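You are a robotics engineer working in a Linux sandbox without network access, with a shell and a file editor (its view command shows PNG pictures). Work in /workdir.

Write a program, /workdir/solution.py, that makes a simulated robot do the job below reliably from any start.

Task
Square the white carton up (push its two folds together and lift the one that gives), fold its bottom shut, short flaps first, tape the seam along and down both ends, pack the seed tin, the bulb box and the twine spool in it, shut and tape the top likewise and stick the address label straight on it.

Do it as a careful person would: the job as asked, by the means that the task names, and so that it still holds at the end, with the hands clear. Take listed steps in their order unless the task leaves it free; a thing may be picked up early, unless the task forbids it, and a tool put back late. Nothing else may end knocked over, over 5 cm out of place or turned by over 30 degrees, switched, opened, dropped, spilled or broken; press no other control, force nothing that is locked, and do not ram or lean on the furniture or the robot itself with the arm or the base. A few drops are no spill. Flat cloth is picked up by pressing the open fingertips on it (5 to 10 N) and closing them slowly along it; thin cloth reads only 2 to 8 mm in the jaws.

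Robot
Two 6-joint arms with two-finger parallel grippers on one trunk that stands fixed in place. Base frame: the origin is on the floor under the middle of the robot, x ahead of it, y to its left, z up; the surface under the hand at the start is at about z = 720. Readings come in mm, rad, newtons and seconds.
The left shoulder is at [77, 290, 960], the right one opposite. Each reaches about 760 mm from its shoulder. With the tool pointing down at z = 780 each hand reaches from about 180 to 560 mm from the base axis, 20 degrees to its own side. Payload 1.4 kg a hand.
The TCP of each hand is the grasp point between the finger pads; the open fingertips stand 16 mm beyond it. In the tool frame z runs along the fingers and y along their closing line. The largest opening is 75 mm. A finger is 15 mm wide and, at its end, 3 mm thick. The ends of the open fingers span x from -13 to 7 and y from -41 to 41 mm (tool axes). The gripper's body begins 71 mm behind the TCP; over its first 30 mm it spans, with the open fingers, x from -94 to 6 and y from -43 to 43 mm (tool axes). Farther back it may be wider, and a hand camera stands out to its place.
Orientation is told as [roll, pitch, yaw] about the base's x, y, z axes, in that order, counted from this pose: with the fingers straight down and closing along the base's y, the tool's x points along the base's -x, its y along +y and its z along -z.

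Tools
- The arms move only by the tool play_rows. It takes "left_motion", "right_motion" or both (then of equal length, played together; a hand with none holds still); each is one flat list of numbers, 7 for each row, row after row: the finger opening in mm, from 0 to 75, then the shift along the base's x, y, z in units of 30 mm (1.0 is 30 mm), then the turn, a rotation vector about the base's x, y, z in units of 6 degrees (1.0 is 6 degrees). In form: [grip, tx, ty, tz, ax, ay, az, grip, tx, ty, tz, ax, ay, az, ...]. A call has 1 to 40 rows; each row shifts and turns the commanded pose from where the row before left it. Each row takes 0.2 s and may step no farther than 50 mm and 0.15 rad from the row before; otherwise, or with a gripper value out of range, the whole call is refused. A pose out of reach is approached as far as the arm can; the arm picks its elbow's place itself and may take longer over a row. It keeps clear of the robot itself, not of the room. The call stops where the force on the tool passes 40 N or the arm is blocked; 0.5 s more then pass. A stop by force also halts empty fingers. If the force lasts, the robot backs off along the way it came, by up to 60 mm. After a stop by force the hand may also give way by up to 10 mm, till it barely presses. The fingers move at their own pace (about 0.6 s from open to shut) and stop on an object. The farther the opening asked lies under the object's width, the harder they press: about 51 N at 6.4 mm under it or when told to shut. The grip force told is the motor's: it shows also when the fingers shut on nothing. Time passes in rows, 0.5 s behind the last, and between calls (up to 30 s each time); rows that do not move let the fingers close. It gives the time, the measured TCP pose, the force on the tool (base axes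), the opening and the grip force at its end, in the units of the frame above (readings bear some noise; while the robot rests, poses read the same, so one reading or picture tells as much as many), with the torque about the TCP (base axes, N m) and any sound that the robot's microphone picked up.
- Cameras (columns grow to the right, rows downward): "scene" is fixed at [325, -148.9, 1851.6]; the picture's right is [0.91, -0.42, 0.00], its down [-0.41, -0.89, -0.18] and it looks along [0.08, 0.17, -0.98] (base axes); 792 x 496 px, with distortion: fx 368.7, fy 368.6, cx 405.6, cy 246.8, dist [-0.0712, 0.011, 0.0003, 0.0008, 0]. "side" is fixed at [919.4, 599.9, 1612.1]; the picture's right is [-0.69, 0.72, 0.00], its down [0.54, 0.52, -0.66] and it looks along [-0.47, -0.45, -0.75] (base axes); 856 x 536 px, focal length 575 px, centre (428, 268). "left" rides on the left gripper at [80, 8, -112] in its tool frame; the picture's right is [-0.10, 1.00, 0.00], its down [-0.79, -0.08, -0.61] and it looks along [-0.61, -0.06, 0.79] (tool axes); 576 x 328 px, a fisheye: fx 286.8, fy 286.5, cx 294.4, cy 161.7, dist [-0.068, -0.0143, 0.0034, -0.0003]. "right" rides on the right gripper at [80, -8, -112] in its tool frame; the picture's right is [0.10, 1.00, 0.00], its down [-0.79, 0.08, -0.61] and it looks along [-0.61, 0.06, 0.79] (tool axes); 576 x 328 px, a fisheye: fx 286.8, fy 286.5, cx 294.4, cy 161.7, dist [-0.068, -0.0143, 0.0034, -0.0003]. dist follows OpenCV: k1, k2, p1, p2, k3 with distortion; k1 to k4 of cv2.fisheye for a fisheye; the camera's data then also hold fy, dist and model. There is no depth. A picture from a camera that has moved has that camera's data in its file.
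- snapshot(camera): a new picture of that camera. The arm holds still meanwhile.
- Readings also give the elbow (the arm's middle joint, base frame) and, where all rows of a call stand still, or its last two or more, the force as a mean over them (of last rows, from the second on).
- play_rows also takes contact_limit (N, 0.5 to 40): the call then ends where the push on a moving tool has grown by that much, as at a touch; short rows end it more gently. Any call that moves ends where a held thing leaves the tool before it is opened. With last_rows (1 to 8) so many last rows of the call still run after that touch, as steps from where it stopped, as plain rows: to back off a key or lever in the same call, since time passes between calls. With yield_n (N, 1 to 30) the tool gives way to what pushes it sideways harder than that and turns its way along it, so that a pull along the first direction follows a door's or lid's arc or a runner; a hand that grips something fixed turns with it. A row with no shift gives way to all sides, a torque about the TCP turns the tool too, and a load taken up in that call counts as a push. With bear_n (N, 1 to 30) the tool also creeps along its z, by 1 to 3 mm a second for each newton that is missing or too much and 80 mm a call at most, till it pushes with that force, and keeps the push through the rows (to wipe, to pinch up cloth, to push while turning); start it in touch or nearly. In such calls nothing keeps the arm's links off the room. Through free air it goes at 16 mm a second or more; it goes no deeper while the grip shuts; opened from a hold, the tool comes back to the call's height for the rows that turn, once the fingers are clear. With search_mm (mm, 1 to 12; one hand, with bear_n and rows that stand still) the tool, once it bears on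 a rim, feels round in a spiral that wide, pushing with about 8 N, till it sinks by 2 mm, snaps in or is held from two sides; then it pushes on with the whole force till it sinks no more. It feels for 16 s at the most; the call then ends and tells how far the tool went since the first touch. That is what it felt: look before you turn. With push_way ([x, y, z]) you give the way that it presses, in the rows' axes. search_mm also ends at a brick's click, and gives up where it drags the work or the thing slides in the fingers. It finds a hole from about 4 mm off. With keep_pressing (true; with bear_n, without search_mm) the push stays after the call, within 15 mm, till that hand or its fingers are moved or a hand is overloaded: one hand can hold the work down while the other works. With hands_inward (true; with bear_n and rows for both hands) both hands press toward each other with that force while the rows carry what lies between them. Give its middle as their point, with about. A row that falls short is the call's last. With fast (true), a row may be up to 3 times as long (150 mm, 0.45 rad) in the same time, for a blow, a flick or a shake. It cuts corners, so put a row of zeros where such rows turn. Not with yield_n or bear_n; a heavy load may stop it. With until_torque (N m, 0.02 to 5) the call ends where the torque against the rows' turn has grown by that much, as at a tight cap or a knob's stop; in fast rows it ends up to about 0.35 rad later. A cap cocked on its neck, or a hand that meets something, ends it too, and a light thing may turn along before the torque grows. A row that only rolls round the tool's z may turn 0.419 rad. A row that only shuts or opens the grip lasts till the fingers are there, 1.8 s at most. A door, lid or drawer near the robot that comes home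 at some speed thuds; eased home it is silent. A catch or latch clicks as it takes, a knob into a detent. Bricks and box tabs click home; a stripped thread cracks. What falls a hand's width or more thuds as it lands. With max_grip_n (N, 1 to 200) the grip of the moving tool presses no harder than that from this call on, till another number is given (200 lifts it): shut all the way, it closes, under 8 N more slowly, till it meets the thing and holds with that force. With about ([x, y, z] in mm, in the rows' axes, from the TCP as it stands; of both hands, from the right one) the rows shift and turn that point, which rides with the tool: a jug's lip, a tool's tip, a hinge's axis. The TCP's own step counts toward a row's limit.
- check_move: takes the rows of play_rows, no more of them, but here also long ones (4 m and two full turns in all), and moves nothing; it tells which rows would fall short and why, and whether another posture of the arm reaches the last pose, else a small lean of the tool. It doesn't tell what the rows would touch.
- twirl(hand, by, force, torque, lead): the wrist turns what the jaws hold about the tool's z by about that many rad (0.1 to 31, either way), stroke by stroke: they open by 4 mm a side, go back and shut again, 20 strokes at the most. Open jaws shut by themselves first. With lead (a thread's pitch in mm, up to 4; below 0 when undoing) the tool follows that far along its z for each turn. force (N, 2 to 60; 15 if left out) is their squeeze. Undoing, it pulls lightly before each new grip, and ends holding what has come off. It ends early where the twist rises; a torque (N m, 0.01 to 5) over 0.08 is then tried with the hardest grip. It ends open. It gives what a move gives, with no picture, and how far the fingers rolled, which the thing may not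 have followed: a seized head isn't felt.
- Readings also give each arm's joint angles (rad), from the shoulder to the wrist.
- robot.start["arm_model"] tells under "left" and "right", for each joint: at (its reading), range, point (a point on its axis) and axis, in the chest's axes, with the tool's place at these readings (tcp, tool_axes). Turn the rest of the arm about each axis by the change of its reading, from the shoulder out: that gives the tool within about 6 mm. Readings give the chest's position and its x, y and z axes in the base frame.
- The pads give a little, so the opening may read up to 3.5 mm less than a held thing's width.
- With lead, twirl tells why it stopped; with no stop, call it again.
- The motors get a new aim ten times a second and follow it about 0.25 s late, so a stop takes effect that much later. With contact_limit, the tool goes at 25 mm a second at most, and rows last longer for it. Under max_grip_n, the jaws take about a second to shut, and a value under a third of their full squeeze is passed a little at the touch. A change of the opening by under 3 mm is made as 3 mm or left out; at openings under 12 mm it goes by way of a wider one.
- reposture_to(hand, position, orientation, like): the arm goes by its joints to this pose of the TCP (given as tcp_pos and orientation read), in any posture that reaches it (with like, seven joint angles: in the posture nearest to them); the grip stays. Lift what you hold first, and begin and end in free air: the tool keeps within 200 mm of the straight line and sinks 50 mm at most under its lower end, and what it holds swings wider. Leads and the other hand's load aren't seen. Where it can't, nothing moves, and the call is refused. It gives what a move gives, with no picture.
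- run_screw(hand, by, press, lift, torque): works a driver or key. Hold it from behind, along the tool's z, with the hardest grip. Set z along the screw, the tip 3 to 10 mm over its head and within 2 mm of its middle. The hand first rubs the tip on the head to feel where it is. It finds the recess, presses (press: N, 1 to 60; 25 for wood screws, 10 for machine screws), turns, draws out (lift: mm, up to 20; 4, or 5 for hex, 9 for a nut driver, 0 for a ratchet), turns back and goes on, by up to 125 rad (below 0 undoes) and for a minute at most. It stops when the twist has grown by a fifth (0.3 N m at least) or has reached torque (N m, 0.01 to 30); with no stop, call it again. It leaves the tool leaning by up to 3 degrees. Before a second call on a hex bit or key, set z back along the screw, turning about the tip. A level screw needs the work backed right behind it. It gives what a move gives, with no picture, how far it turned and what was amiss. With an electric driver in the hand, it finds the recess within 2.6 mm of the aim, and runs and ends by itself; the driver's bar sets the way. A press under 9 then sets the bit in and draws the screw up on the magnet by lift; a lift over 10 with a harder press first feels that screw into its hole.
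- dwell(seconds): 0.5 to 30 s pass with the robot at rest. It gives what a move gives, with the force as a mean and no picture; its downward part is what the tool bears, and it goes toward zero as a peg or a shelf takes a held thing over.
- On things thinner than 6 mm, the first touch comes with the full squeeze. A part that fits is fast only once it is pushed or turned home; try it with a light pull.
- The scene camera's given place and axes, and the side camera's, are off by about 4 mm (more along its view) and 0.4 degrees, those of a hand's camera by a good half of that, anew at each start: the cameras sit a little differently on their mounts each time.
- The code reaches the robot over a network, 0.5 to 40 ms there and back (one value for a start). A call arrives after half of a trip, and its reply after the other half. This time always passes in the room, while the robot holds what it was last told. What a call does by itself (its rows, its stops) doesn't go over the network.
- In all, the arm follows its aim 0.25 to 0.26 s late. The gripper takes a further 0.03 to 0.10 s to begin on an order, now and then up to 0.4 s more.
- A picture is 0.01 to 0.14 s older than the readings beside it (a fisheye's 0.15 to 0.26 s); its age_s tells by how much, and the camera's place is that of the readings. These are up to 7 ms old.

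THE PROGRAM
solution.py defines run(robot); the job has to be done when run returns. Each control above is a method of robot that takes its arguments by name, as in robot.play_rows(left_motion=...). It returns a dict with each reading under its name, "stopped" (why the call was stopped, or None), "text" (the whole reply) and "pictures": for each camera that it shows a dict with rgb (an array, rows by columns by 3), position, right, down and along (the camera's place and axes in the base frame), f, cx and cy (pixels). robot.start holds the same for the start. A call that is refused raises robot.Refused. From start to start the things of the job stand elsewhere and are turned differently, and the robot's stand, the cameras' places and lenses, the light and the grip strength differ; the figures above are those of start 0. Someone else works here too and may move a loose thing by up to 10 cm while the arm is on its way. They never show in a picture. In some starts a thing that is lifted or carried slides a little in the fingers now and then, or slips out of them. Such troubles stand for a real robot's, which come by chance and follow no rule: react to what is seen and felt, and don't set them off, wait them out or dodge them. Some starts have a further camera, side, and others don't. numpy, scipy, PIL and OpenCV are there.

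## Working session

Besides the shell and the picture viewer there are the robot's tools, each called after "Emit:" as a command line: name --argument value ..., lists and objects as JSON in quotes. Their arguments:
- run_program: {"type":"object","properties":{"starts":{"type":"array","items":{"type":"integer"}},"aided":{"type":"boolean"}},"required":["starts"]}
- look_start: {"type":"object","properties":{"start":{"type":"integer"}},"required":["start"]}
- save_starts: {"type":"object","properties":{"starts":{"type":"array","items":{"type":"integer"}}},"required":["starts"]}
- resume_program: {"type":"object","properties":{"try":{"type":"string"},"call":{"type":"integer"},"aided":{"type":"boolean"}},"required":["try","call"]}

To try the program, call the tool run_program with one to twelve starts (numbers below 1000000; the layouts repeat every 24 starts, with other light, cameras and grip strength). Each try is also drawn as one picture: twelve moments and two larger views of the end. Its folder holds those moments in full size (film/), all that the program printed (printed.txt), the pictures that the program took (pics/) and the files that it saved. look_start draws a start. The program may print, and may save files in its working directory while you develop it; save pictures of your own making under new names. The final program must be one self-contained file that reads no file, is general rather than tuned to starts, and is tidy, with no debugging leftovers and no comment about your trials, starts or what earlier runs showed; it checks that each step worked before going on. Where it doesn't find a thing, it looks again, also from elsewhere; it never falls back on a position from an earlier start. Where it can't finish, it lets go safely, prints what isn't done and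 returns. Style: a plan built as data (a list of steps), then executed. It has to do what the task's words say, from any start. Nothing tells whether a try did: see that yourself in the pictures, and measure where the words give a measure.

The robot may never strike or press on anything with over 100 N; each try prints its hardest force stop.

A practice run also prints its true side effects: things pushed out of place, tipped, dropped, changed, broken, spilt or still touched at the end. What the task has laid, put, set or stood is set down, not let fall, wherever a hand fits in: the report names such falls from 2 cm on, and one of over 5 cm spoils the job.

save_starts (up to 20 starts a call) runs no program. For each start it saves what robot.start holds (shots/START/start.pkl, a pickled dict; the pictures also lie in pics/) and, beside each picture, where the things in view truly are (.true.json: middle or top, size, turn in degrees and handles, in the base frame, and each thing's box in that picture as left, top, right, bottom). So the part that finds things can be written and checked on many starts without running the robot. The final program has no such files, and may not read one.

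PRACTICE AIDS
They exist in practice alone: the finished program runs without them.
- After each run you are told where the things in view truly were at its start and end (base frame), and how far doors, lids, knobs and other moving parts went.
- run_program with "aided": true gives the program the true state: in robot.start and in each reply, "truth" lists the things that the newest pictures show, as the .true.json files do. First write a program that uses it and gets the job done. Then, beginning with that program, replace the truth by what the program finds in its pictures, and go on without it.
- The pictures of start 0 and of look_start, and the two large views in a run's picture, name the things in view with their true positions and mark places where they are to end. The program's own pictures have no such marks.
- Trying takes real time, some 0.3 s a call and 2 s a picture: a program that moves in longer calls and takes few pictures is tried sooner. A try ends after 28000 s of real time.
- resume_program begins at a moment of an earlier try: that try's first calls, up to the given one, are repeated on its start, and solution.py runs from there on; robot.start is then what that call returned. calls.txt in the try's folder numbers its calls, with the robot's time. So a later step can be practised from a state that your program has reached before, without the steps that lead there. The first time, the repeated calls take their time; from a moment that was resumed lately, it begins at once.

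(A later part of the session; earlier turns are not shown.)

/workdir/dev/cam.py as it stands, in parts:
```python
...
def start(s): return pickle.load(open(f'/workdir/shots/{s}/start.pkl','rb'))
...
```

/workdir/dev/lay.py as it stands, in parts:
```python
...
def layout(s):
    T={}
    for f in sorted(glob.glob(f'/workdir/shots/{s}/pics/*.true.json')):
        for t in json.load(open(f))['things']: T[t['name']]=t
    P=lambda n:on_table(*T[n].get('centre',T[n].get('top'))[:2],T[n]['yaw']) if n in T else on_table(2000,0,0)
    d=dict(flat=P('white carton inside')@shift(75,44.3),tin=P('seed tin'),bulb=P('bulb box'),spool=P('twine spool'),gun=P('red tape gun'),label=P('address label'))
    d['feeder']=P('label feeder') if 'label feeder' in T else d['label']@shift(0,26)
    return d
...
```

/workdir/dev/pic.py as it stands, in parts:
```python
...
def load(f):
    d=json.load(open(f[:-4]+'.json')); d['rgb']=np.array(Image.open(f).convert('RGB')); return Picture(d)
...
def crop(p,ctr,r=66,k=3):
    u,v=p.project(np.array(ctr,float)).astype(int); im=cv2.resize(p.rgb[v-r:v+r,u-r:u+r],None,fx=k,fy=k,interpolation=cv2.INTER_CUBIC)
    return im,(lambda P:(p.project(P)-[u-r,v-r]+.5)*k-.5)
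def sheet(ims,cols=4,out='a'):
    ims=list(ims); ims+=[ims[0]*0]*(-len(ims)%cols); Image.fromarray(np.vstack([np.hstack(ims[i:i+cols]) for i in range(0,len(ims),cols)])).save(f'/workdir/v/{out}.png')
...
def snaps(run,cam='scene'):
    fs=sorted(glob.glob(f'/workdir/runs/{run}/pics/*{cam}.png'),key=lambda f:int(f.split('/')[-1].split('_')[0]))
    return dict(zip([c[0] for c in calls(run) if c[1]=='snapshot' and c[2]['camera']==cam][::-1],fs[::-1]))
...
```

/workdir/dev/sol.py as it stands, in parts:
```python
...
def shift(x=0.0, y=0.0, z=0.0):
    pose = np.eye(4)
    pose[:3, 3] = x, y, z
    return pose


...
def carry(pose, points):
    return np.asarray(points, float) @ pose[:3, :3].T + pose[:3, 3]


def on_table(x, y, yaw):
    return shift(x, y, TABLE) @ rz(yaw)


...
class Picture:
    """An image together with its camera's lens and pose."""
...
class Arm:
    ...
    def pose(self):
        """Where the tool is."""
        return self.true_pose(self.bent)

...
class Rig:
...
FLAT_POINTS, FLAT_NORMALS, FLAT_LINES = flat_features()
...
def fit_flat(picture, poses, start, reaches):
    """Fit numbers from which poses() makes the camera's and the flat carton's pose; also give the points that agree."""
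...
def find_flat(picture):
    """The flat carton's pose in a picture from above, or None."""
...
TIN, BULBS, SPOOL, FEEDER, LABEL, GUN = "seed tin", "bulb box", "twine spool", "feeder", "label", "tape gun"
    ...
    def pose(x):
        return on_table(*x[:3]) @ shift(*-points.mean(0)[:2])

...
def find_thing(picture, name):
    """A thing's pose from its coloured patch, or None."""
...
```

Emit:
run_program --starts '[100,101,102,103,107,110,112,113,114,116,117,119]' --aided true

```text
start 100: the program ran to its end; ended at 1667 s after 689 calls; force stops 0; side effects: none; picture: runs/099_start100/film.png
truly, at the start (base frame, mm): white carton middle [464.0, 109.0, 722.0], turned -79.0 degrees; seed tin middle [451.0, -280.0, 734.0], turned 61.0 degrees; white carton inside top [420.0, 101.0, 798.0], turned -79.0 degrees; bulb box middle [578.0, -450.0, 740.0], turned 148.0 degrees; twine spool middle [512.0, 491.0, 740.0], turned 147.0 degrees; address label middle [551.0, -254.0, 795.0], turned -90.0 degrees; white carton left bottom flap middle [375.0, 123.0, 728.0], turned to 0.0 degrees (shut 90.0, open 0.0); white carton front bottom flap middle [377.0, 93.0, 722.0], turned to 0.0 degrees (shut 90.0, open 0.0); white carton left wall middle [459.0, 139.0, 728.0], turned to 2.0 degrees (shut 90.0, open 0.0); white carton left top flap middle [542.0, 154.0, 728.0], turned to 0.0 degrees (shut 90.0, open 0.0); white carton front top flap middle [551.0, 125.0, 722.0], turned to 0.0 degrees (shut 90.0, open 0.0); white carton back bottom flap middle [404.0, -55.0, 731.0], turned to 0.0 degrees (shut 90.0, open 0.0); white carton back wall middle [492.0, -38.0, 731.0], turned to 178.0 degrees (shut 90.0, open 0.0); red tape gun middle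 [549.0, 337.0, 749.0], turned 4.0 degrees; white carton right bottom flap middle [414.0, -84.0, 724.0], turned to -0.0 degrees (shut 90.0, open 0.0); white carton right wall middle [497.0, -68.0, 724.0], turned to 2.0 degrees (shut 90.0, open 0.0)
truly, at the end (base frame, mm): white carton middle [536.0, 22.0, 772.0], turned -126.0 degrees; seed tin middle [469.0, 123.0, 741.0], turned 54.0 degrees; white carton inside top [474.0, 67.0, 728.0], turned -126.0 degrees; bulb box middle [534.0, 75.0, 747.0], turned -131.0 degrees; twine spool middle [465.0, 20.0, 747.0], turned -108.0 degrees; address label middle [498.0, 52.0, 825.0], turned -37.0 degrees
truly, parts that move: white carton left bottom flap turns from 90 (shut) to 0 (open) degrees: 0 at the start, -0.8 to 114.8 on the way, 89.7 at the end; white carton front bottom flap turns from 90 (shut) to 0 (open) degrees: 0 at the start, -3.5 to 90.3 on the way, 90 at the end; white carton left wall turns from 90 (shut) to 0 (open) degrees: 2 at the start, 2 to 135 on the way, 89.6 at the end; white carton left top flap turns from 90 (shut) to 0 (open) degrees: 0 at the start, -0.9 to 107.3 on the way, 89.9 at the end; white carton front top flap turns from 90 (shut) to 0 (open) degrees: 0 at the start, -0.1 to 90.3 on the way, 90.3 at the end; white carton back bottom flap turns from 90 (shut) to 0 (open) degrees: 0 at the start, -4.5 to 90.3 on the way, 90 at the end; white carton back wall turns from 90 (shut) to 0 (open) degrees: 178 at the start, 45 to 178 on the way, 90.4 at the end; white carton right bottom flap turns from 90 (shut) to 0 (open) degrees: -0 at the start, -1.2 to 117.6 on the way, 89.7 at the end

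start 101: the program ran to its end; ended at 1683 s after 684 calls; force stops 1, the hardest at 40 N; side effects: none; picture: runs/099_start101/film.png
truly, at the start (base frame, mm): white carton middle [486.0, 2.0, 722.0], turned -82.0 degrees; seed tin middle [451.0, -375.0, 734.0], turned 19.0 degrees; white carton inside top [442.0, -5.0, 798.0], turned -82.0 degrees; bulb box middle [495.0, -510.0, 740.0], turned -162.0 degrees; twine spool middle [426.0, 403.0, 740.0], turned -136.0 degrees; address label middle [629.0, -378.0, 795.0], turned -114.0 degrees; white carton left bottom flap middle [398.0, 20.0, 728.0], turned to 0.0 degrees (shut 90.0, open 0.0); white carton front bottom flap middle [398.0, -11.0, 722.0], turned to 0.0 degrees (shut 90.0, open 0.0); white carton back bottom flap middle [420.0, -159.0, 731.0], turned to 0.0 degrees (shut 90.0, open 0.0); white carton left wall middle [482.0, 32.0, 728.0], turned to 2.0 degrees (shut 90.0, open 0.0); white carton back wall middle [508.0, -147.0, 731.0], turned to 178.0 degrees (shut 90.0, open 0.0); label feeder middle [653.0, -388.0, 757.0], turned -114.0 degrees; white carton left top flap middle [566.0, 44.0, 728.0], turned to 0.0 degrees (shut 90.0, open 0.0); white carton front top flap middle [574.0, 14.0, 722.0], turned to 0.0 degrees (shut 90.0, open 0.0); white carton back top flap middle [596.0, -134.0, 731.0], turned to 0.0 degrees (shut 90.0, open 0.0); red tape gun middle [633.0, 241.0, 749.0], turned 11.0 degrees
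truly, at the end (base frame, mm): white carton middle [544.0, -36.0, 772.0], turned -132.0 degrees; seed tin middle [483.0, 72.0, 741.0], turned 49.0 degrees; bulb box middle [547.0, 21.0, 747.0], turned -132.0 degrees; twine spool middle [472.0, -25.0, 747.0], turned -95.0 degrees; address label middle [509.0, -9.0, 825.0], turned -44.0 degrees
truly, parts that move: white carton left bottom flap turns from 90 (shut) to 0 (open) degrees: 0 at the start, -1.4 to 107.7 on the way, 89.7 at the end; white carton front bottom flap turns from 90 (shut) to 0 (open) degrees: 0 at the start, -1 to 90.3 on the way, 90 at the end; white carton back bottom flap turns from 90 (shut) to 0 (open) degrees: 0 at the start, -6 to 90.3 on the way, 90 at the end; white carton left wall turns from 90 (shut) to 0 (open) degrees: 2 at the start, 2 to 134 on the way, 89.8 at the end; white carton back wall turns from 90 (shut) to 0 (open) degrees: 178 at the start, 46 to 178 on the way, 90.2 at the end; white carton left top flap turns from 90 (shut) to 0 (open) degrees: 0 at the start, -0.6 to 106.9 on the way, 89.9 at the end; white carton front top flap turns from 90 (shut) to 0 (open) degrees: 0 at the start, -1.1 to 90.3 on the way, 90.2 at the end; white carton back top flap turns from 90 (shut) to 0 (open) degrees: 0 at the start, -11.3 to 90.3 on the way, 90.2 at the end
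Trying to square the carton up: stopped in row 18 (left hand): the force on the tool passed its limit at 40 N (the readings are from after the stop); the commanded pose is now the measured one.
Trying to pack the seed tin: the seed tin is not in the fingers.

start 102: the program ran to its end; ended at 1657 s after 674 calls; force stops 0; side effects: none; picture: runs/099_start102/film.png
truly, at the start (base frame, mm): seed tin middle [413.0, -216.0, 734.0], turned -72.0 degrees; white carton inside top [385.0, 129.0, 798.0], turned -96.0 degrees; bulb box middle [447.0, -394.0, 740.0], turned 91.0 degrees; twine spool middle [469.0, 547.0, 740.0], turned 65.0 degrees; address label middle [522.0, -238.0, 795.0], turned -105.0 degrees; white carton left bottom flap middle [348.0, 163.0, 728.0], turned to 0.0 degrees (shut 90.0, open 0.0); white carton front bottom flap middle [341.0, 134.0, 722.0], turned to 0.0 degrees (shut 90.0, open 0.0); white carton left wall middle [432.0, 155.0, 728.0], turned to 2.0 degrees (shut 90.0, open 0.0); white carton left top flap middle [517.0, 146.0, 728.0], turned to 0.0 degrees (shut 90.0, open 0.0); white carton front top flap middle [518.0, 116.0, 722.0], turned to 0.0 degrees (shut 90.0, open 0.0); white carton back bottom flap middle [326.0, -15.0, 731.0], turned to 0.0 degrees (shut 90.0, open 0.0); white carton back wall middle [414.0, -24.0, 731.0], turned to 178.0 degrees (shut 90.0, open 0.0); white carton right bottom flap middle [327.0, -46.0, 724.0], turned to -0.0 degrees (shut 90.0, open 0.0); white carton right wall middle [411.0, -54.0, 724.0], turned to 2.0 degrees (shut 90.0, open 0.0); white carton back top flap middle [503.0, -33.0, 731.0], turned to 0.0 degrees (shut 90.0, open 0.0); red tape gun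 middle [580.0, 356.0, 749.0], turned 7.0 degrees
truly, at the end (base frame, mm): seed tin middle [470.0, 155.0, 741.0], turned 56.0 degrees; white carton inside top [475.0, 94.0, 728.0], turned -125.0 degrees; address label middle [500.0, 75.0, 825.0], turned -36.0 degrees
truly, parts that move: white carton left bottom flap turns from 90 (shut) to 0 (open) degrees: 0 at the start, -0.3 to 111.8 on the way, 89.7 at the end; white carton front bottom flap turns from 90 (shut) to 0 (open) degrees: 0 at the start, -3.2 to 90.3 on the way, 90 at the end; white carton left wall turns from 90 (shut) to 0 (open) degrees: 2 at the start, 2 to 135 on the way, 89.7 at the end; white carton left top flap turns from 90 (shut) to 0 (open) degrees: 0 at the start, -0.7 to 104.7 on the way, 89.9 at the end; white carton front top flap turns from 90 (shut) to 0 (open) degrees: 0 at the start, -0.7 to 90.3 on the way, 90.2 at the end; white carton back bottom flap turns from 90 (shut) to 0 (open) degrees: 0 at the start, -3.7 to 90.3 on the way, 90 at the end; white carton back wall turns from 90 (shut) to 0 (open) degrees: 178 at the start, 45 to 178 on the way, 90.3 at the end; white carton right bottom flap turns from 90 (shut) to 0 (open) degrees: -0 at the start, -1.6 to 105 on the way, 89.7 at the end

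start 103: the program ran to its end; ended at 1623 s after 675 calls; force stops 0; side effects: none; picture: runs/099_start103/film.png
truly, at the start (base frame, mm): seed tin middle [326.0, -227.0, 734.0], turned 20.0 degrees; white carton inside top [470.0, 51.0, 798.0], turned -87.0 degrees; bulb box middle [345.0, -427.0, 740.0], turned 106.0 degrees; twine spool middle [397.0, 501.0, 740.0], turned -17.0 degrees; address label middle [545.0, -335.0, 795.0], turned -88.0 degrees; white carton left bottom flap middle [428.0, 79.0, 728.0], turned to 0.0 degrees (shut 90.0, open 0.0); white carton front bottom flap middle [426.0, 49.0, 722.0], turned to 0.0 degrees (shut 90.0, open 0.0); white carton back bottom flap middle [434.0, -101.0, 731.0], turned to 0.0 degrees (shut 90.0, open 0.0); white carton right bottom flap middle [440.0, -131.0, 724.0], turned to -0.0 degrees (shut 90.0, open 0.0); white carton left wall middle [513.0, 84.0, 728.0], turned to 2.0 degrees (shut 90.0, open 0.0); white carton back wall middle [523.0, -96.0, 731.0], turned to 178.0 degrees (shut 90.0, open 0.0); white carton right wall middle [525.0, -127.0, 724.0], turned to 2.0 degrees (shut 90.0, open 0.0); white carton left top flap middle [598.0, 88.0, 728.0], turned to 0.0 degrees (shut 90.0, open 0.0); white carton front top flap middle [603.0, 58.0, 722.0], turned to 0.0 degrees (shut 90.0, open 0.0); red tape gun middle [530.0, 327.0, 749.0], turned 21.0 degrees; label feeder middle [571.0, -334.0, 757.0], turned -88.0 degrees
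truly, at the end (base frame, mm): white carton middle [547.0, -39.0, 772.0], turned -134.0 degrees; seed tin middle [493.0, 71.0, 741.0], turned 46.0 degrees; white carton inside top [492.0, 15.0, 728.0], turned -134.0 degrees; bulb box middle [551.0, 15.0, 747.0], turned -138.0 degrees; address label middle [514.0, 0.0, 825.0], turned -44.0 degrees
truly, parts that move: white carton left bottom flap turns from 90 (shut) to 0 (open) degrees: 0 at the start, -1.6 to 115.4 on the way, 89.7 at the end; white carton front bottom flap turns from 90 (shut) to 0 (open) degrees: 0 at the start, -4.3 to 90.3 on the way, 90 at the end; white carton back bottom flap turns from 90 (shut) to 0 (open) degrees: 0 at the start, -6 to 90.2 on the way, 90 at the end; white carton right bottom flap turns from 90 (shut) to 0 (open) degrees: -0 at the start, -1 to 114.5 on the way, 89.7 at the end; white carton left wall turns from 90 (shut) to 0 (open) degrees: 2 at the start, 2 to 135 on the way, 89.7 at the end; white carton back wall turns from 90 (shut) to 0 (open) degrees: 178 at the start, 45 to 178 on the way, 90.3 at the end; white carton right wall turns from 90 (shut) to 0 (open) degrees: 2 at the start, 2 to 135 on the way, 89.7 at the end; white carton left top flap turns from 90 (shut) to 0 (open) degrees: 0 at the start, -0.5 to 106.9 on the way, 90 at the end

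start 107: the program ran to its end; ended at 126 s after 97 calls; force stops 0; side effects: none; picture: runs/099_start107/film.png
truly, at the start (base frame, mm): seed tin middle [407.0, -241.0, 734.0], turned 67.0 degrees; white carton inside top [458.0, 109.0, 799.0], turned -99.0 degrees; bulb box middle [490.0, -412.0, 740.0], turned -3.0 degrees; twine spool middle [489.0, 561.0, 740.0], turned 123.0 degrees; address label middle [598.0, -231.0, 795.0], turned -58.0 degrees; white carton left bottom flap middle [423.0, 145.0, 728.0], turned to 0.0 degrees (shut 90.0, open 0.0); white carton front bottom flap middle [415.0, 116.0, 722.0], turned to 0.0 degrees (shut 90.0, open 0.0); white carton left wall middle [507.0, 131.0, 728.0], turned to 2.0 degrees (shut 90.0, open 0.0); white carton back bottom flap middle [391.0, -32.0, 731.0], turned to 0.0 degrees (shut 90.0, open 0.0); white carton left top flap middle [591.0, 118.0, 728.0], turned to 0.0 degrees (shut 90.0, open 0.0); white carton right bottom flap middle [390.0, -63.0, 724.0], turned to -0.0 degrees (shut 90.0, open 0.0); white carton front top flap middle [590.0, 88.0, 722.0], turned to 0.0 degrees (shut 90.0, open 0.0); red tape gun middle [565.0, 354.0, 749.0], turned 17.0 degrees; white carton back wall middle [479.0, -46.0, 731.0], turned to 178.0 degrees (shut 90.0, open 0.0); white carton right wall middle [474.0, -76.0, 724.0], turned to 2.0 degrees (shut 90.0, open 0.0); white carton back top flap middle [566.0, -60.0, 731.0], turned to 0.0 degrees (shut 90.0, open 0.0)
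truly, at the end (base frame, mm): seed tin middle [407.0, -241.0, 734.0], turned 67.0 degrees; white carton inside top [458.0, 109.0, 799.0], turned -99.0 degrees; bulb box middle [490.0, -412.0, 740.0], turned -3.0 degrees; twine spool middle [489.0, 561.0, 740.0], turned 123.0 degrees; address label middle [598.0, -231.0, 795.0], turned -58.0 degrees
truly, parts that move: white carton left bottom flap turns from 90 (shut) to 0 (open) degrees: 0 at the start, 0 to 0 on the way, 0 at the end; white carton front bottom flap turns from 90 (shut) to 0 (open) degrees: 0 at the start, 0 to 0 on the way, 0 at the end; white carton left wall turns from 90 (shut) to 0 (open) degrees: 2 at the start, 2 to 2 on the way, 2 at the end; white carton back bottom flap turns from 90 (shut) to 0 (open) degrees: 0 at the start, 0 to 0 on the way, 0 at the end; white carton left top flap turns from 90 (shut) to 0 (open) degrees: 0 at the start, 0 to 0 on the way, 0 at the end; white carton right bottom flap turns from 90 (shut) to 0 (open) degrees: -0 at the start, -0 to -0 on the way, -0 at the end; white carton front top flap turns from 90 (shut) to 0 (open) degrees: 0 at the start, 0 to 0 on the way, 0 at the end; white carton back wall turns from 90 (shut) to 0 (open) degrees: 178 at the start, 178 to 178 on the way, 178 at the end
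Trying to calibrate the arms: the flat carton is not to be seen.
Trying to calibrate the arms: the flat carton is not to be seen.
Trying to calibrate the arms: the flat carton is not to be seen.
Trying to calibrate the arms: the flat carton is not to be seen.
Trying to calibrate the arms: the flat carton is not to be seen.
EXC 0 gave up

start 110: the program ran to its end; ended at 1728 s after 702 calls; force stops 0; side effects: none; picture: runs/099_start110/film.png
truly, at the start (base frame, mm): white carton middle [491.0, 154.0, 722.0], turned -73.0 degrees; seed tin middle [431.0, -195.0, 734.0], turned -176.0 degrees; white carton inside top [449.0, 141.0, 798.0], turned -73.0 degrees; bulb box middle [477.0, -299.0, 740.0], turned 103.0 degrees; twine spool middle [468.0, 534.0, 740.0], turned 74.0 degrees; address label middle [592.0, -242.0, 795.0], turned -104.0 degrees; red tape gun middle [577.0, 403.0, 749.0], turned 6.0 degrees; label feeder middle [617.0, -248.0, 757.0], turned -104.0 degrees
truly, at the end (base frame, mm): white carton middle [537.0, -26.0, 772.0], turned -136.0 degrees; seed tin middle [488.0, 87.0, 741.0], turned 44.0 degrees; white carton inside top [484.0, 29.0, 728.0], turned -136.0 degrees; bulb box middle [547.0, 31.0, 747.0], turned 43.0 degrees; twine spool middle [464.0, -10.0, 747.0], turned -145.0 degrees; address label middle [506.0, 2.0, 825.0], turned -47.0 degrees
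truly, parts that move: white carton left top flap turns from 90 (shut) to 0 (open) degrees: 0 at the start, -1.3 to 106.1 on the way, 89.9 at the end; white carton left wall turns from 90 (shut) to 0 (open) degrees: 2 at the start, 2 to 135 on the way, 89.5 at the end; white carton front top flap turns from 90 (shut) to 0 (open) degrees: 0 at the start, -2 to 90.3 on the way, 90.3 at the end; white carton left bottom flap turns from 90 (shut) to 0 (open) degrees: 0 at the start, 0 to 110.6 on the way, 89.7 at the end; white carton front bottom flap turns from 90 (shut) to 0 (open) degrees: 0 at the start, -3.1 to 90.3 on the way, 90 at the end; white carton back top flap turns from 90 (shut) to 0 (open) degrees: 0 at the start, -12.4 to 90.3 on the way, 90.2 at the end; white carton back wall turns from 90 (shut) to 0 (open) degrees: 178 at the start, 45 to 178 on the way, 90.5 at the end; white carton back bottom flap turns from 90 (shut) to 0 (open) degrees: 0 at the start, -3.6 to 90.3 on the way, 90 at the end
Trying to square the carton up: the carton did not open.

start 112: the program ran to its end; ended at 1587 s after 628 calls; force stops 0; side effects: none; picture: runs/099_start112/film.png
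truly, at the start (base frame, mm): white carton middle [403.0, 30.0, 722.0], turned -95.0 degrees; seed tin middle [374.0, -306.0, 734.0], turned 46.0 degrees; white carton inside top [358.0, 34.0, 798.0], turned -95.0 degrees; bulb box middle [465.0, -540.0, 740.0], turned 153.0 degrees; twine spool middle [395.0, 365.0, 740.0], turned 92.0 degrees; address label middle [527.0, -316.0, 795.0], turned -89.0 degrees; white carton back bottom flap middle [301.0, -111.0, 731.0], turned to 0.0 degrees (shut 90.0, open 0.0); white carton back wall middle [389.0, -119.0, 731.0], turned to 178.0 degrees (shut 90.0, open 0.0); white carton left bottom flap middle [321.0, 68.0, 728.0], turned to 0.0 degrees (shut 90.0, open 0.0); white carton back top flap middle [478.0, -127.0, 731.0], turned to 0.0 degrees (shut 90.0, open 0.0); white carton front bottom flap middle [314.0, 38.0, 722.0], turned to 0.0 degrees (shut 90.0, open 0.0); label feeder middle [553.0, -316.0, 757.0], turned -89.0 degrees; white carton left wall middle [405.0, 60.0, 728.0], turned to 2.0 degrees (shut 90.0, open 0.0); white carton left top flap middle [490.0, 53.0, 728.0], turned to 0.0 degrees (shut 90.0, open 0.0); white carton front top flap middle [491.0, 23.0, 722.0], turned to 0.0 degrees (shut 90.0, open 0.0); red tape gun middle [489.0, 243.0, 749.0], turned -1.0 degrees
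truly, at the end (base frame, mm): white carton middle [542.0, -31.0, 772.0], turned -133.0 degrees; white carton inside top [486.0, 21.0, 728.0], turned -133.0 degrees; twine spool middle [467.0, -22.0, 747.0], turned 12.0 degrees; address label middle [506.0, 2.0, 825.0], turned -43.0 degrees
truly, parts that move: white carton back bottom flap turns from 90 (shut) to 0 (open) degrees: 0 at the start, -6.6 to 90.3 on the way, 90 at the end; white carton back wall turns from 90 (shut) to 0 (open) degrees: 178 at the start, 45 to 178 on the way, 90.4 at the end; white carton left bottom flap turns from 90 (shut) to 0 (open) degrees: 0 at the start, -2.4 to 107.9 on the way, 89.7 at the end; white carton back top flap turns from 90 (shut) to 0 (open) degrees: 0 at the start, -12.8 to 90.3 on the way, 90.2 at the end; white carton front bottom flap turns from 90 (shut) to 0 (open) degrees: 0 at the start, -5.1 to 90.3 on the way, 90 at the end; white carton left wall turns from 90 (shut) to 0 (open) degrees: 2 at the start, 2 to 135 on the way, 89.6 at the end; white carton left top flap turns from 90 (shut) to 0 (open) degrees: 0 at the start, -1.3 to 103.3 on the way, 89.9 at the end; white carton front top flap turns from 90 (shut) to 0 (open) degrees: 0 at the start, -0.1 to 90.3 on the way, 90.2 at the end

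start 113: the program ran to its end; ended at 1724 s after 722 calls; force stops 0; side effects: none; picture: runs/099_start113/film.png
truly, at the start (base frame, mm): white carton middle [530.0, 75.0, 722.0], turned -90.0 degrees; seed tin middle [461.0, -280.0, 734.0], turned 97.0 degrees; white carton inside top [485.0, 75.0, 798.0], turned -90.0 degrees; bulb box middle [460.0, -417.0, 740.0], turned 90.0 degrees; twine spool middle [387.0, 478.0, 740.0], turned -53.0 degrees; address label middle [605.0, -320.0, 795.0], turned -90.0 degrees; red tape gun middle [564.0, 304.0, 749.0], turned 10.0 degrees
truly, at the end (base frame, mm): white carton middle [544.0, -37.0, 772.0], turned -131.0 degrees; seed tin middle [486.0, 72.0, 741.0], turned 48.0 degrees; white carton inside top [487.0, 13.0, 728.0], turned -131.0 degrees; bulb box middle [545.0, 15.0, 747.0], turned 45.0 degrees; twine spool middle [469.0, -36.0, 747.0], turned -2.0 degrees; address label middle [508.0, -9.0, 825.0], turned -43.0 degrees
truly, parts that move: white carton left wall turns from 90 (shut) to 0 (open) degrees: 2 at the start, 2 to 135 on the way, 89.5 at the end; white carton left top flap turns from 90 (shut) to 0 (open) degrees: 0 at the start, -1 to 105.7 on the way, 89.9 at the end; white carton left bottom flap turns from 90 (shut) to 0 (open) degrees: 0 at the start, -0.7 to 113.9 on the way, 89.7 at the end; white carton front top flap turns from 90 (shut) to 0 (open) degrees: 0 at the start, -1 to 90.3 on the way, 90.3 at the end; white carton front bottom flap turns from 90 (shut) to 0 (open) degrees: 0 at the start, -3.8 to 90.3 on the way, 90 at the end; white carton back wall turns from 90 (shut) to 0 (open) degrees: 178 at the start, 45 to 178 on the way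, 90.5 at the end; white carton back top flap turns from 90 (shut) to 0 (open) degrees: 0 at the start, -11.8 to 90.3 on the way, 90.2 at the end; white carton back bottom flap turns from 90 (shut) to 0 (open) degrees: 0 at the start, -7.1 to 90.3 on the way, 90 at the end
Trying to pack the seed tin: stopped in row 6 (right hand): the held thing left the tool; the commanded pose is now the measured one.
Trying to pack the seed tin: stopped in row 6 (right hand): the held thing left the tool; the commanded pose is now the measured one.

start 114: the program ran to its end; ended at 1852 s after 750 calls; force stops 0; side effects: none; picture: runs/099_start114/film.png
truly, at the start (base frame, mm): seed tin middle [384.0, -275.0, 734.0], turned 5.0 degrees; white carton inside top [483.0, 81.0, 798.0], turned -117.0 degrees; bulb box middle [438.0, -444.0, 740.0], turned -64.0 degrees; twine spool middle [426.0, 423.0, 740.0], turned -83.0 degrees; address label middle [549.0, -276.0, 795.0], turned -106.0 degrees; white carton front bottom flap middle [444.0, 101.0, 722.0], turned to 0.0 degrees (shut 90.0, open 0.0); white carton left bottom flap middle [461.0, 126.0, 728.0], turned to 0.0 degrees (shut 90.0, open 0.0); white carton back bottom flap middle [376.0, -33.0, 731.0], turned to 0.0 degrees (shut 90.0, open 0.0); white carton left wall middle [537.0, 88.0, 728.0], turned to 2.0 degrees (shut 90.0, open 0.0); white carton back wall middle [456.0, -73.0, 731.0], turned to 178.0 degrees (shut 90.0, open 0.0); white carton back top flap middle [535.0, -113.0, 731.0], turned to 0.0 degrees (shut 90.0, open 0.0); white carton left top flap middle [612.0, 50.0, 728.0], turned to 0.0 degrees (shut 90.0, open 0.0); white carton front top flap middle [602.0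, 21.0, 722.0], turned to 0.0 degrees (shut 90.0, open 0.0); red tape gun middle [565.0, 283.0, 749.0], turned 4.0 degrees; label feeder middle [574.0, -283.0, 757.0], turned -106.0 degrees
truly, at the end (base frame, mm): white carton middle [560.0, 18.0, 772.0], turned -127.0 degrees; address label middle [524.0, 49.0, 826.0], turned -36.0 degrees
truly, parts that move: white carton front bottom flap turns from 90 (shut) to 0 (open) degrees: 0 at the start, -4.9 to 90.3 on the way, 90 at the end; white carton left bottom flap turns from 90 (shut) to 0 (open) degrees: 0 at the start, -1.3 to 113.8 on the way, 89.7 at the end; white carton back bottom flap turns from 90 (shut) to 0 (open) degrees: 0 at the start, -6.3 to 90.3 on the way, 90 at the end; white carton left wall turns from 90 (shut) to 0 (open) degrees: 2 at the start, 2 to 135 on the way, 89.5 at the end; white carton back wall turns from 90 (shut) to 0 (open) degrees: 178 at the start, 45 to 178 on the way, 90.5 at the end; white carton back top flap turns from 90 (shut) to 0 (open) degrees: 0 at the start, -11.9 to 90.3 on the way, 89.5 at the end; white carton left top flap turns from 90 (shut) to 0 (open) degrees: 0 at the start, -1.1 to 105.1 on the way, 89.7 at the end; white carton front top flap turns from 90 (shut) to 0 (open) degrees: 0 at the start, -3.2 to 90.3 on the way, 90 at the end
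Trying to tape the bottom: the tape gun has slid in the fingers.
Trying to tape the top: no tape comes off the gun.

start 116: the program ran to its end; ended at 1659 s after 667 calls; force stops 0; side effects: none; picture: runs/099_start116/film.png
truly, at the start (base frame, mm): white carton middle [493.0, 145.0, 722.0], turned -75.0 degrees; seed tin middle [421.0, -210.0, 734.0], turned 130.0 degrees; white carton inside top [450.0, 133.0, 798.0], turned -75.0 degrees; bulb box middle [541.0, -355.0, 740.0], turned -1.0 degrees; twine spool middle [385.0, 500.0, 740.0], turned 27.0 degrees; address label middle [630.0, -208.0, 795.0], turned -64.0 degrees; white carton back bottom flap middle [446.0, -23.0, 731.0], turned to 0.0 degrees (shut 90.0, open 0.0); white carton back wall middle [532.0, 0.0, 731.0], turned to 178.0 degrees (shut 90.0, open 0.0); label feeder middle [654.0, -196.0, 757.0], turned -64.0 degrees; white carton front bottom flap middle [408.0, 122.0, 722.0], turned to 0.0 degrees (shut 90.0, open 0.0); white carton back top flap middle [618.0, 22.0, 731.0], turned to 0.0 degrees (shut 90.0, open 0.0); white carton left bottom flap middle [404.0, 152.0, 728.0], turned to 0.0 degrees (shut 90.0, open 0.0); red tape gun middle [603.0, 364.0, 749.0], turned -5.0 degrees; white carton left wall middle [486.0, 174.0, 728.0], turned to 2.0 degrees (shut 90.0, open 0.0); white carton front top flap middle [579.0, 167.0, 722.0], turned to 0.0 degrees (shut 90.0, open 0.0)
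truly, at the end (base frame, mm): white carton middle [549.0, -24.0, 772.0], turned -132.0 degrees; seed tin middle [490.0, 85.0, 741.0], turned -131.0 degrees; white carton inside top [491.0, 27.0, 728.0], turned -132.0 degrees; bulb box middle [556.0, 34.0, 747.0], turned 46.0 degrees; twine spool middle [480.0, -13.0, 747.0], turned 18.0 degrees; address label middle [518.0, 8.0, 825.0], turned -41.0 degrees
truly, parts that move: white carton back bottom flap turns from 90 (shut) to 0 (open) degrees: 0 at the start, -3.5 to 90.3 on the way, 90 at the end; white carton back wall turns from 90 (shut) to 0 (open) degrees: 178 at the start, 45 to 178 on the way, 90.4 at the end; white carton front bottom flap turns from 90 (shut) to 0 (open) degrees: 0 at the start, -2.9 to 90.3 on the way, 90 at the end; white carton back top flap turns from 90 (shut) to 0 (open) degrees: 0 at the start, -11.6 to 90.3 on the way, 90.2 at the end; white carton left bottom flap turns from 90 (shut) to 0 (open) degrees: 0 at the start, 0 to 110.6 on the way, 89.7 at the end; white carton left wall turns from 90 (shut) to 0 (open) degrees: 2 at the start, 2 to 135 on the way, 89.6 at the end; white carton front top flap turns from 90 (shut) to 0 (open) degrees: 0 at the start, -0.2 to 90.3 on the way, 90.2 at the end; white carton left top flap turns from 90 (shut) to 0 (open) degrees: 0 at the start, -0.2 to 104.9 on the way, 89.9 at the end

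start 117: the program ran to its end; ended at 1886 s after 778 calls; force stops 0; side effects: none; picture: runs/099_start117/film.png
truly, at the start (base frame, mm): white carton middle [451.0, 109.0, 722.0], turned -12.0 degrees; seed tin middle [434.0, -164.0, 734.0], turned 99.0 degrees; white carton inside top [442.0, 65.0, 798.0], turned -12.0 degrees; bulb box middle [419.0, -459.0, 740.0], turned -116.0 degrees; twine spool middle [430.0, 461.0, 740.0], turned -89.0 degrees; address label middle [577.0, -232.0, 795.0], turned -122.0 degrees; white carton left wall middle [421.0, 115.0, 728.0], turned to 2.0 degrees (shut 90.0, open 0.0); white carton left bottom flap middle [404.0, 31.0, 728.0], turned to 0.0 degrees (shut 90.0, open 0.0); white carton left top flap middle [438.0, 198.0, 728.0], turned to 0.0 degrees (shut 90.0, open 0.0); white carton front bottom flap middle [433.0, 22.0, 722.0], turned to 0.0 degrees (shut 90.0, open 0.0); white carton front top flap middle [468.0, 196.0, 722.0], turned to 0.0 degrees (shut 90.0, open 0.0); white carton back wall middle [598.0, 79.0, 731.0], turned to 178.0 degrees (shut 90.0, open 0.0); white carton back bottom flap middle [580.0, -8.0, 731.0], turned to 0.0 degrees (shut 90.0, open 0.0); red tape gun middle [514.0, 304.0, 749.0], turned 10.0 degrees; white carton back top flap middle [615.0, 166.0, 731.0], turned to 0.0 degrees (shut 90.0, open 0.0); white carton right bottom flap middle [610.0, -11.0, 724.0], turned to -0.0 degrees (shut 90.0, open 0.0)
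truly, at the end (base frame, mm): white carton middle [558.0, 21.0, 772.0], turned -127.0 degrees; address label middle [532.0, 39.0, 825.0], turned -38.0 degrees
truly, parts that move: white carton left wall turns from 90 (shut) to 0 (open) degrees: 2 at the start, 2 to 135 on the way, 89.7 at the end; white carton left bottom flap turns from 90 (shut) to 0 (open) degrees: 0 at the start, -0.1 to 114.3 on the way, 89.7 at the end; white carton left top flap turns from 90 (shut) to 0 (open) degrees: 0 at the start, -0.2 to 106.6 on the way, 90 at the end; white carton front bottom flap turns from 90 (shut) to 0 (open) degrees: 0 at the start, -5.1 to 90.3 on the way, 90 at the end; white carton front top flap turns from 90 (shut) to 0 (open) degrees: 0 at the start, -1.5 to 90.3 on the way, 90.3 at the end; white carton back wall turns from 90 (shut) to 0 (open) degrees: 178 at the start, 45 to 178 on the way, 90.3 at the end; white carton back bottom flap turns from 90 (shut) to 0 (open) degrees: 0 at the start, -6.1 to 90.3 on the way, 90 at the end; white carton back top flap turns from 90 (shut) to 0 (open) degrees: 0 at the start, -5.9 to 90.3 on the way, 90.1 at the end
Trying to lay the tape gun ready: stopped in row 6 (left hand): the held thing left the tool; the commanded pose is now the measured one.
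Trying to tape the bottom: the tape gun has slid in the fingers.
Trying to tape the top: the tape gun has slid in the fingers.

start 119: the program ran to its end; ended at 1715 s after 704 calls; force stops 0; side effects: none; picture: runs/099_start119/film.png
truly, at the start (base frame, mm): white carton middle [495.0, 106.0, 722.0], turned -83.0 degrees; seed tin middle [450.0, -228.0, 734.0], turned -32.0 degrees; white carton inside top [451.0, 101.0, 798.0], turned -83.0 degrees; bulb box middle [457.0, -389.0, 740.0], turned 77.0 degrees; twine spool middle [480.0, 551.0, 740.0], turned 27.0 degrees; address label middle [584.0, -276.0, 795.0], turned -66.0 degrees; white carton left bottom flap middle [407.0, 126.0, 728.0], turned to 0.0 degrees (shut 90.0, open 0.0); white carton front bottom flap middle [407.0, 95.0, 722.0], turned to 0.0 degrees (shut 90.0, open 0.0); white carton back bottom flap middle [425.0, -53.0, 731.0], turned to 0.0 degrees (shut 90.0, open 0.0); white carton left wall middle [492.0, 136.0, 728.0], turned to 2.0 degrees (shut 90.0, open 0.0); white carton back wall middle [513.0, -43.0, 731.0], turned to 178.0 degrees (shut 90.0, open 0.0); white carton left top flap middle [576.0, 146.0, 728.0], turned to 0.0 degrees (shut 90.0, open 0.0); white carton front top flap middle [583.0, 117.0, 722.0], turned to 0.0 degrees (shut 90.0, open 0.0); label feeder middle [608.0, -265.0, 757.0], turned -66.0 degrees; white carton back top flap middle [601.0, -32.0, 731.0], turned to 0.0 degrees (shut 90.0, open 0.0); red tape gun middle [556.0, 345.0, 749.0], turned 12.0 degrees
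truly, at the end (base frame, mm): white carton middle [548.0, -35.0, 772.0], turned -134.0 degrees; seed tin middle [492.0, 74.0, 741.0], turned 44.0 degrees; white carton inside top [493.0, 18.0, 728.0], turned -134.0 degrees; bulb box middle [555.0, 20.0, 747.0], turned 44.0 degrees; twine spool middle [480.0, -23.0, 747.0], turned -11.0 degrees; address label middle [513.0, -5.0, 825.0], turned -45.0 degrees
truly, parts that move: white carton left bottom flap turns from 90 (shut) to 0 (open) degrees: 0 at the start, -0.5 to 111.9 on the way, 89.7 at the end; white carton front bottom flap turns from 90 (shut) to 0 (open) degrees: 0 at the start, -4 to 90.3 on the way, 90 at the end; white carton back bottom flap turns from 90 (shut) to 0 (open) degrees: 0 at the start, -6.5 to 90.3 on the way, 90 at the end; white carton left wall turns from 90 (shut) to 0 (open) degrees: 2 at the start, 2 to 135 on the way, 89.6 at the end; white carton back wall turns from 90 (shut) to 0 (open) degrees: 178 at the start, 45 to 178 on the way, 90.4 at the end; white carton left top flap turns from 90 (shut) to 0 (open) degrees: 0 at the start, -1.4 to 105.8 on the way, 89.9 at the end; white carton front top flap turns from 90 (shut) to 0 (open) degrees: 0 at the start, -3.4 to 90.3 on the way, 90.2 at the end; white carton back top flap turns from 90 (shut) to 0 (open) degrees: 0 at the start, -10.3 to 90.3 on the way, 90.2 at the end
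```

```bash
cd /workdir/dev; cat > d19.py <<'EOF'
from pic import *
import sol
def stats(p):
    got=[]; of=sol.fit_flat
    def ff(*a):
        r=of(*a); got.append(r); return r
    sol.fit_flat=ff; sol.find_flat(p); sol.fit_flat=of
    fit,P=got[0]
    G=lambda Q:np.array([(Q[:,0]<-175).sum(),(Q[:,0]>175).sum(),(Q[:,1]<-122.3).sum(),(Q[:,1]>122.3).sum(),((abs(Q[:,0]+31.1)<.05)).sum()])
    return len(P),G(P)/G(FLAT_POINTS),fit.x,P
s=snaps('099_start107'); ims=[]
for n in sorted(s)[:4]:
    p=load(s[n]); c,g,x,P=stats(p); print(n,c,g,x,p.pose[:3,3],p.focal)
    if len(ims)<2:
        im,px=crop(p,(500,100,720),90,3); ims.append(im.copy())
        for u in px(carry(on_table(*x),P)): cv2.circle(im,tuple(np.int32(u*16)),20,(255,0,0),-1,cv2.LINE_AA,4)
        ims.append(im)
sheet(ims,2)
EOF
python3 d19.py
```

```text
3 88 [0.  1.  0.9 0.  1. ] [493.6  25.7 -99.2] [ 260.3    1.5 1893.1] [530.6 530.5]
4 87 [0.  1.  0.9 0.  1. ] [493.7  25.6 -99.2] [ 260.3    1.5 1893.1] [530.6 530.5]
6 87 [0.  1.  0.9 0.  1. ] [493.7  25.6 -99.2] [ 260.3    1.5 1893.1] [530.6 530.5]
8 88 [0.  1.  0.9 0.  1. ] [493.7  25.7 -99.2] [ 260.3    1.5 1893.1] [530.6 530.5]
```

View /workdir/v/a.png

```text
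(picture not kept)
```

```bash
cd /workdir/dev && sed -n 1,30p src/10_camera.py; cat > d20.py <<'EOF'
from pic import *
from lay import layout
import sol
from multiprocessing import Pool
def one(s):
    L=layout(s); d=pickle.load(open(f'/workdir/shots/{s}/start.pkl','rb')); p=Picture(d['pictures']['scene'])
    r=sorted(glob.glob(f'/workdir/runs/09[1479]_start{s}'))
    if r: S=snaps(r[-1].split('/')[-1]); p=load(S[min(S)])
    else: return None
    got=[]; of=sol.fit_flat
    def ff(*a):
        r=of(*a); got.append(r); return r
    sol.fit_flat=ff; sol.find_flat(p); sol.fit_flat=of
    f0,P0=got[0]
    fit,P=fit_flat(p,lambda x:(p.pose@shift(z=x[3]),on_table(*x[:3])),np.r_[f0.x[:3],0],(5,3,2))
    T={TIN:L['tin'],BULBS:L['bulb'],SPOOL:L['spool'],GUN:L['gun']@shift(141,-50),LABEL:L['label']}
    A=[];B=[]
    for n,t in T.items():
        f=find_thing(p,n)
        if f is not None: A.append(complex(*f[:2,3])); B.append(complex(*t[:2,3]))
    A=np.array(A)-np.mean(A);B=np.array(B)-np.mean(B); k=(B*A.conj()).sum()/(abs(A)**2).sum()
    return s,p.focal[0],len(P0),len(P),fit.x[3],(1-abs(k))*(p.pose[2,3]-740),np.degrees(np.angle(k))
R=np.array([r for r in Pool(2).map(one,list(range(24))+list(range(100,120))) if r]); print(R); print(np.corrcoef(R[:,4],R[:,5])[0,1],R[:,5].std(),(R[:,5]-R[:,4]).mean(),(R[:,5]-R[:,4]).std())
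EOF
OMP_NUM_THREADS=1 python3 d20.py
```

```text
# ---------------------------------------------------------------- pictures

class Picture:
    """An image together with its camera's lens and pose."""

    def __init__(self, data, pose=None):
        self.rgb = np.asarray(data["rgb"], np.uint8)
        self.grey = cv2.GaussianBlur(self.rgb.astype(np.float32).mean(2), (0, 0), 0.7)
        self.focal = np.array([data["f"], data.get("fy", data["f"])])
        self.centre = np.array([data["cx"], data["cy"]])
        self.fisheye = data.get("model") == "fisheye"
        self.dist = np.r_[data.get("dist", []), np.zeros(5)]
        self.usable = np.ones(self.grey.shape, np.uint8)
        if pose is None:
            pose = np.eye(4)
            pose[:3] = np.stack([data[key] for key in ("right", "down", "along", "position")], 1)
        self.pose = pose

    def project(self, points, pose=None):
        x, y, z = np.moveaxis(carry(inverse(self.pose if pose is None else pose), points), -1, 0)
        k = self.dist
        if self.fisheye:
            radius = np.maximum(np.hypot(x, y), 1e-9)
            angle = np.minimum(np.arctan2(radius, z), 1.6)
            gain = angle * np.polyval([k[3], k[2], k[1], k[0], 1], angle ** 2) / radius
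            u, v = x * gain, y * gain
        else:
            x, y = x / np.maximum(z, 1), y / np.maximum(z, 1)
            r2 = x * x + y * y
            gain = np.polyval([k[4], k[1], k[0], 1], r2)
[[   2.   498.4  163.   163.     4.8    3.5    0.1]
 [   5.   356.5  162.   159.     0.8    0.7    0.1]
 [   7.   503.6  168.   168.     0.7    3.3    0.4]
 [   8.   379.   154.   156.     0.9 -456.7  -30.6]
 [  10.   639.   134.   167.    11.5    9.1    0.4]
 [  11.   359.6  151.   151.     1.3    1.3   -0.2]
 [  20.   535.2  169.   169.     2.7 -533.8  -30.5]
 [  21.   639.   170.   169.    -4.2   -4.2    0.1]
 [ 100.   639.   148.   170.     9.8    8.4    0.4]
 [ 101.   380.3  144.   160.    10.1   10.6   -0.4]
 [ 102.   510.   155.   155.    -0.6   -1.5   -0.1]
 [ 103.   639.   127.   168.    14.    14.5   -0.3]
 [ 104.   435.4  143.   153.     9.9   10.9   -0. ]
 [ 105.   361.   153.   154.     3.  -340.4  -27.4]
 [ 106.   519.9  121.   156.     9.5    9.9    0.2]
 [ 107.   530.6   88.   165.    12.6   12.     0.1]
 [ 108.   441.2  165.   165.    -0.6   -0.4   -0.2]
 [ 109.   427.5  156.   157.     5.4    7.1   -0.3]
 [ 110.   639.   164.   170.     6.     5.2    0.1]
 [ 111.   473.2  151.   151.     0.2    0.2   -0. ]
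 [ 112.   494.5  114.   152.    12.    11.9    0. ]
 [ 113.   460.7  162.   161.    -3.6   -2.5    0. ]
 [ 114.   435.8  118.   151.    10.7   11.4   -0.1]
 [ 115.   487.7  158.   170.     5.5 -597.   -34. ]
 [ 116.   539.1  168.   167.     0.8    1.8    0.2]
 [ 117.   574.5  146.   169.    -7.    -6.1    0.1]
 [ 118.   474.3  153.   153.     5.     5.4   -0.2]
 [ 119.   364.4  154.   159.    -1.7   -1.1   -0.1]]
0.1071590692441145 174.15153919778805 -69.1304136411841 173.643235791668
```

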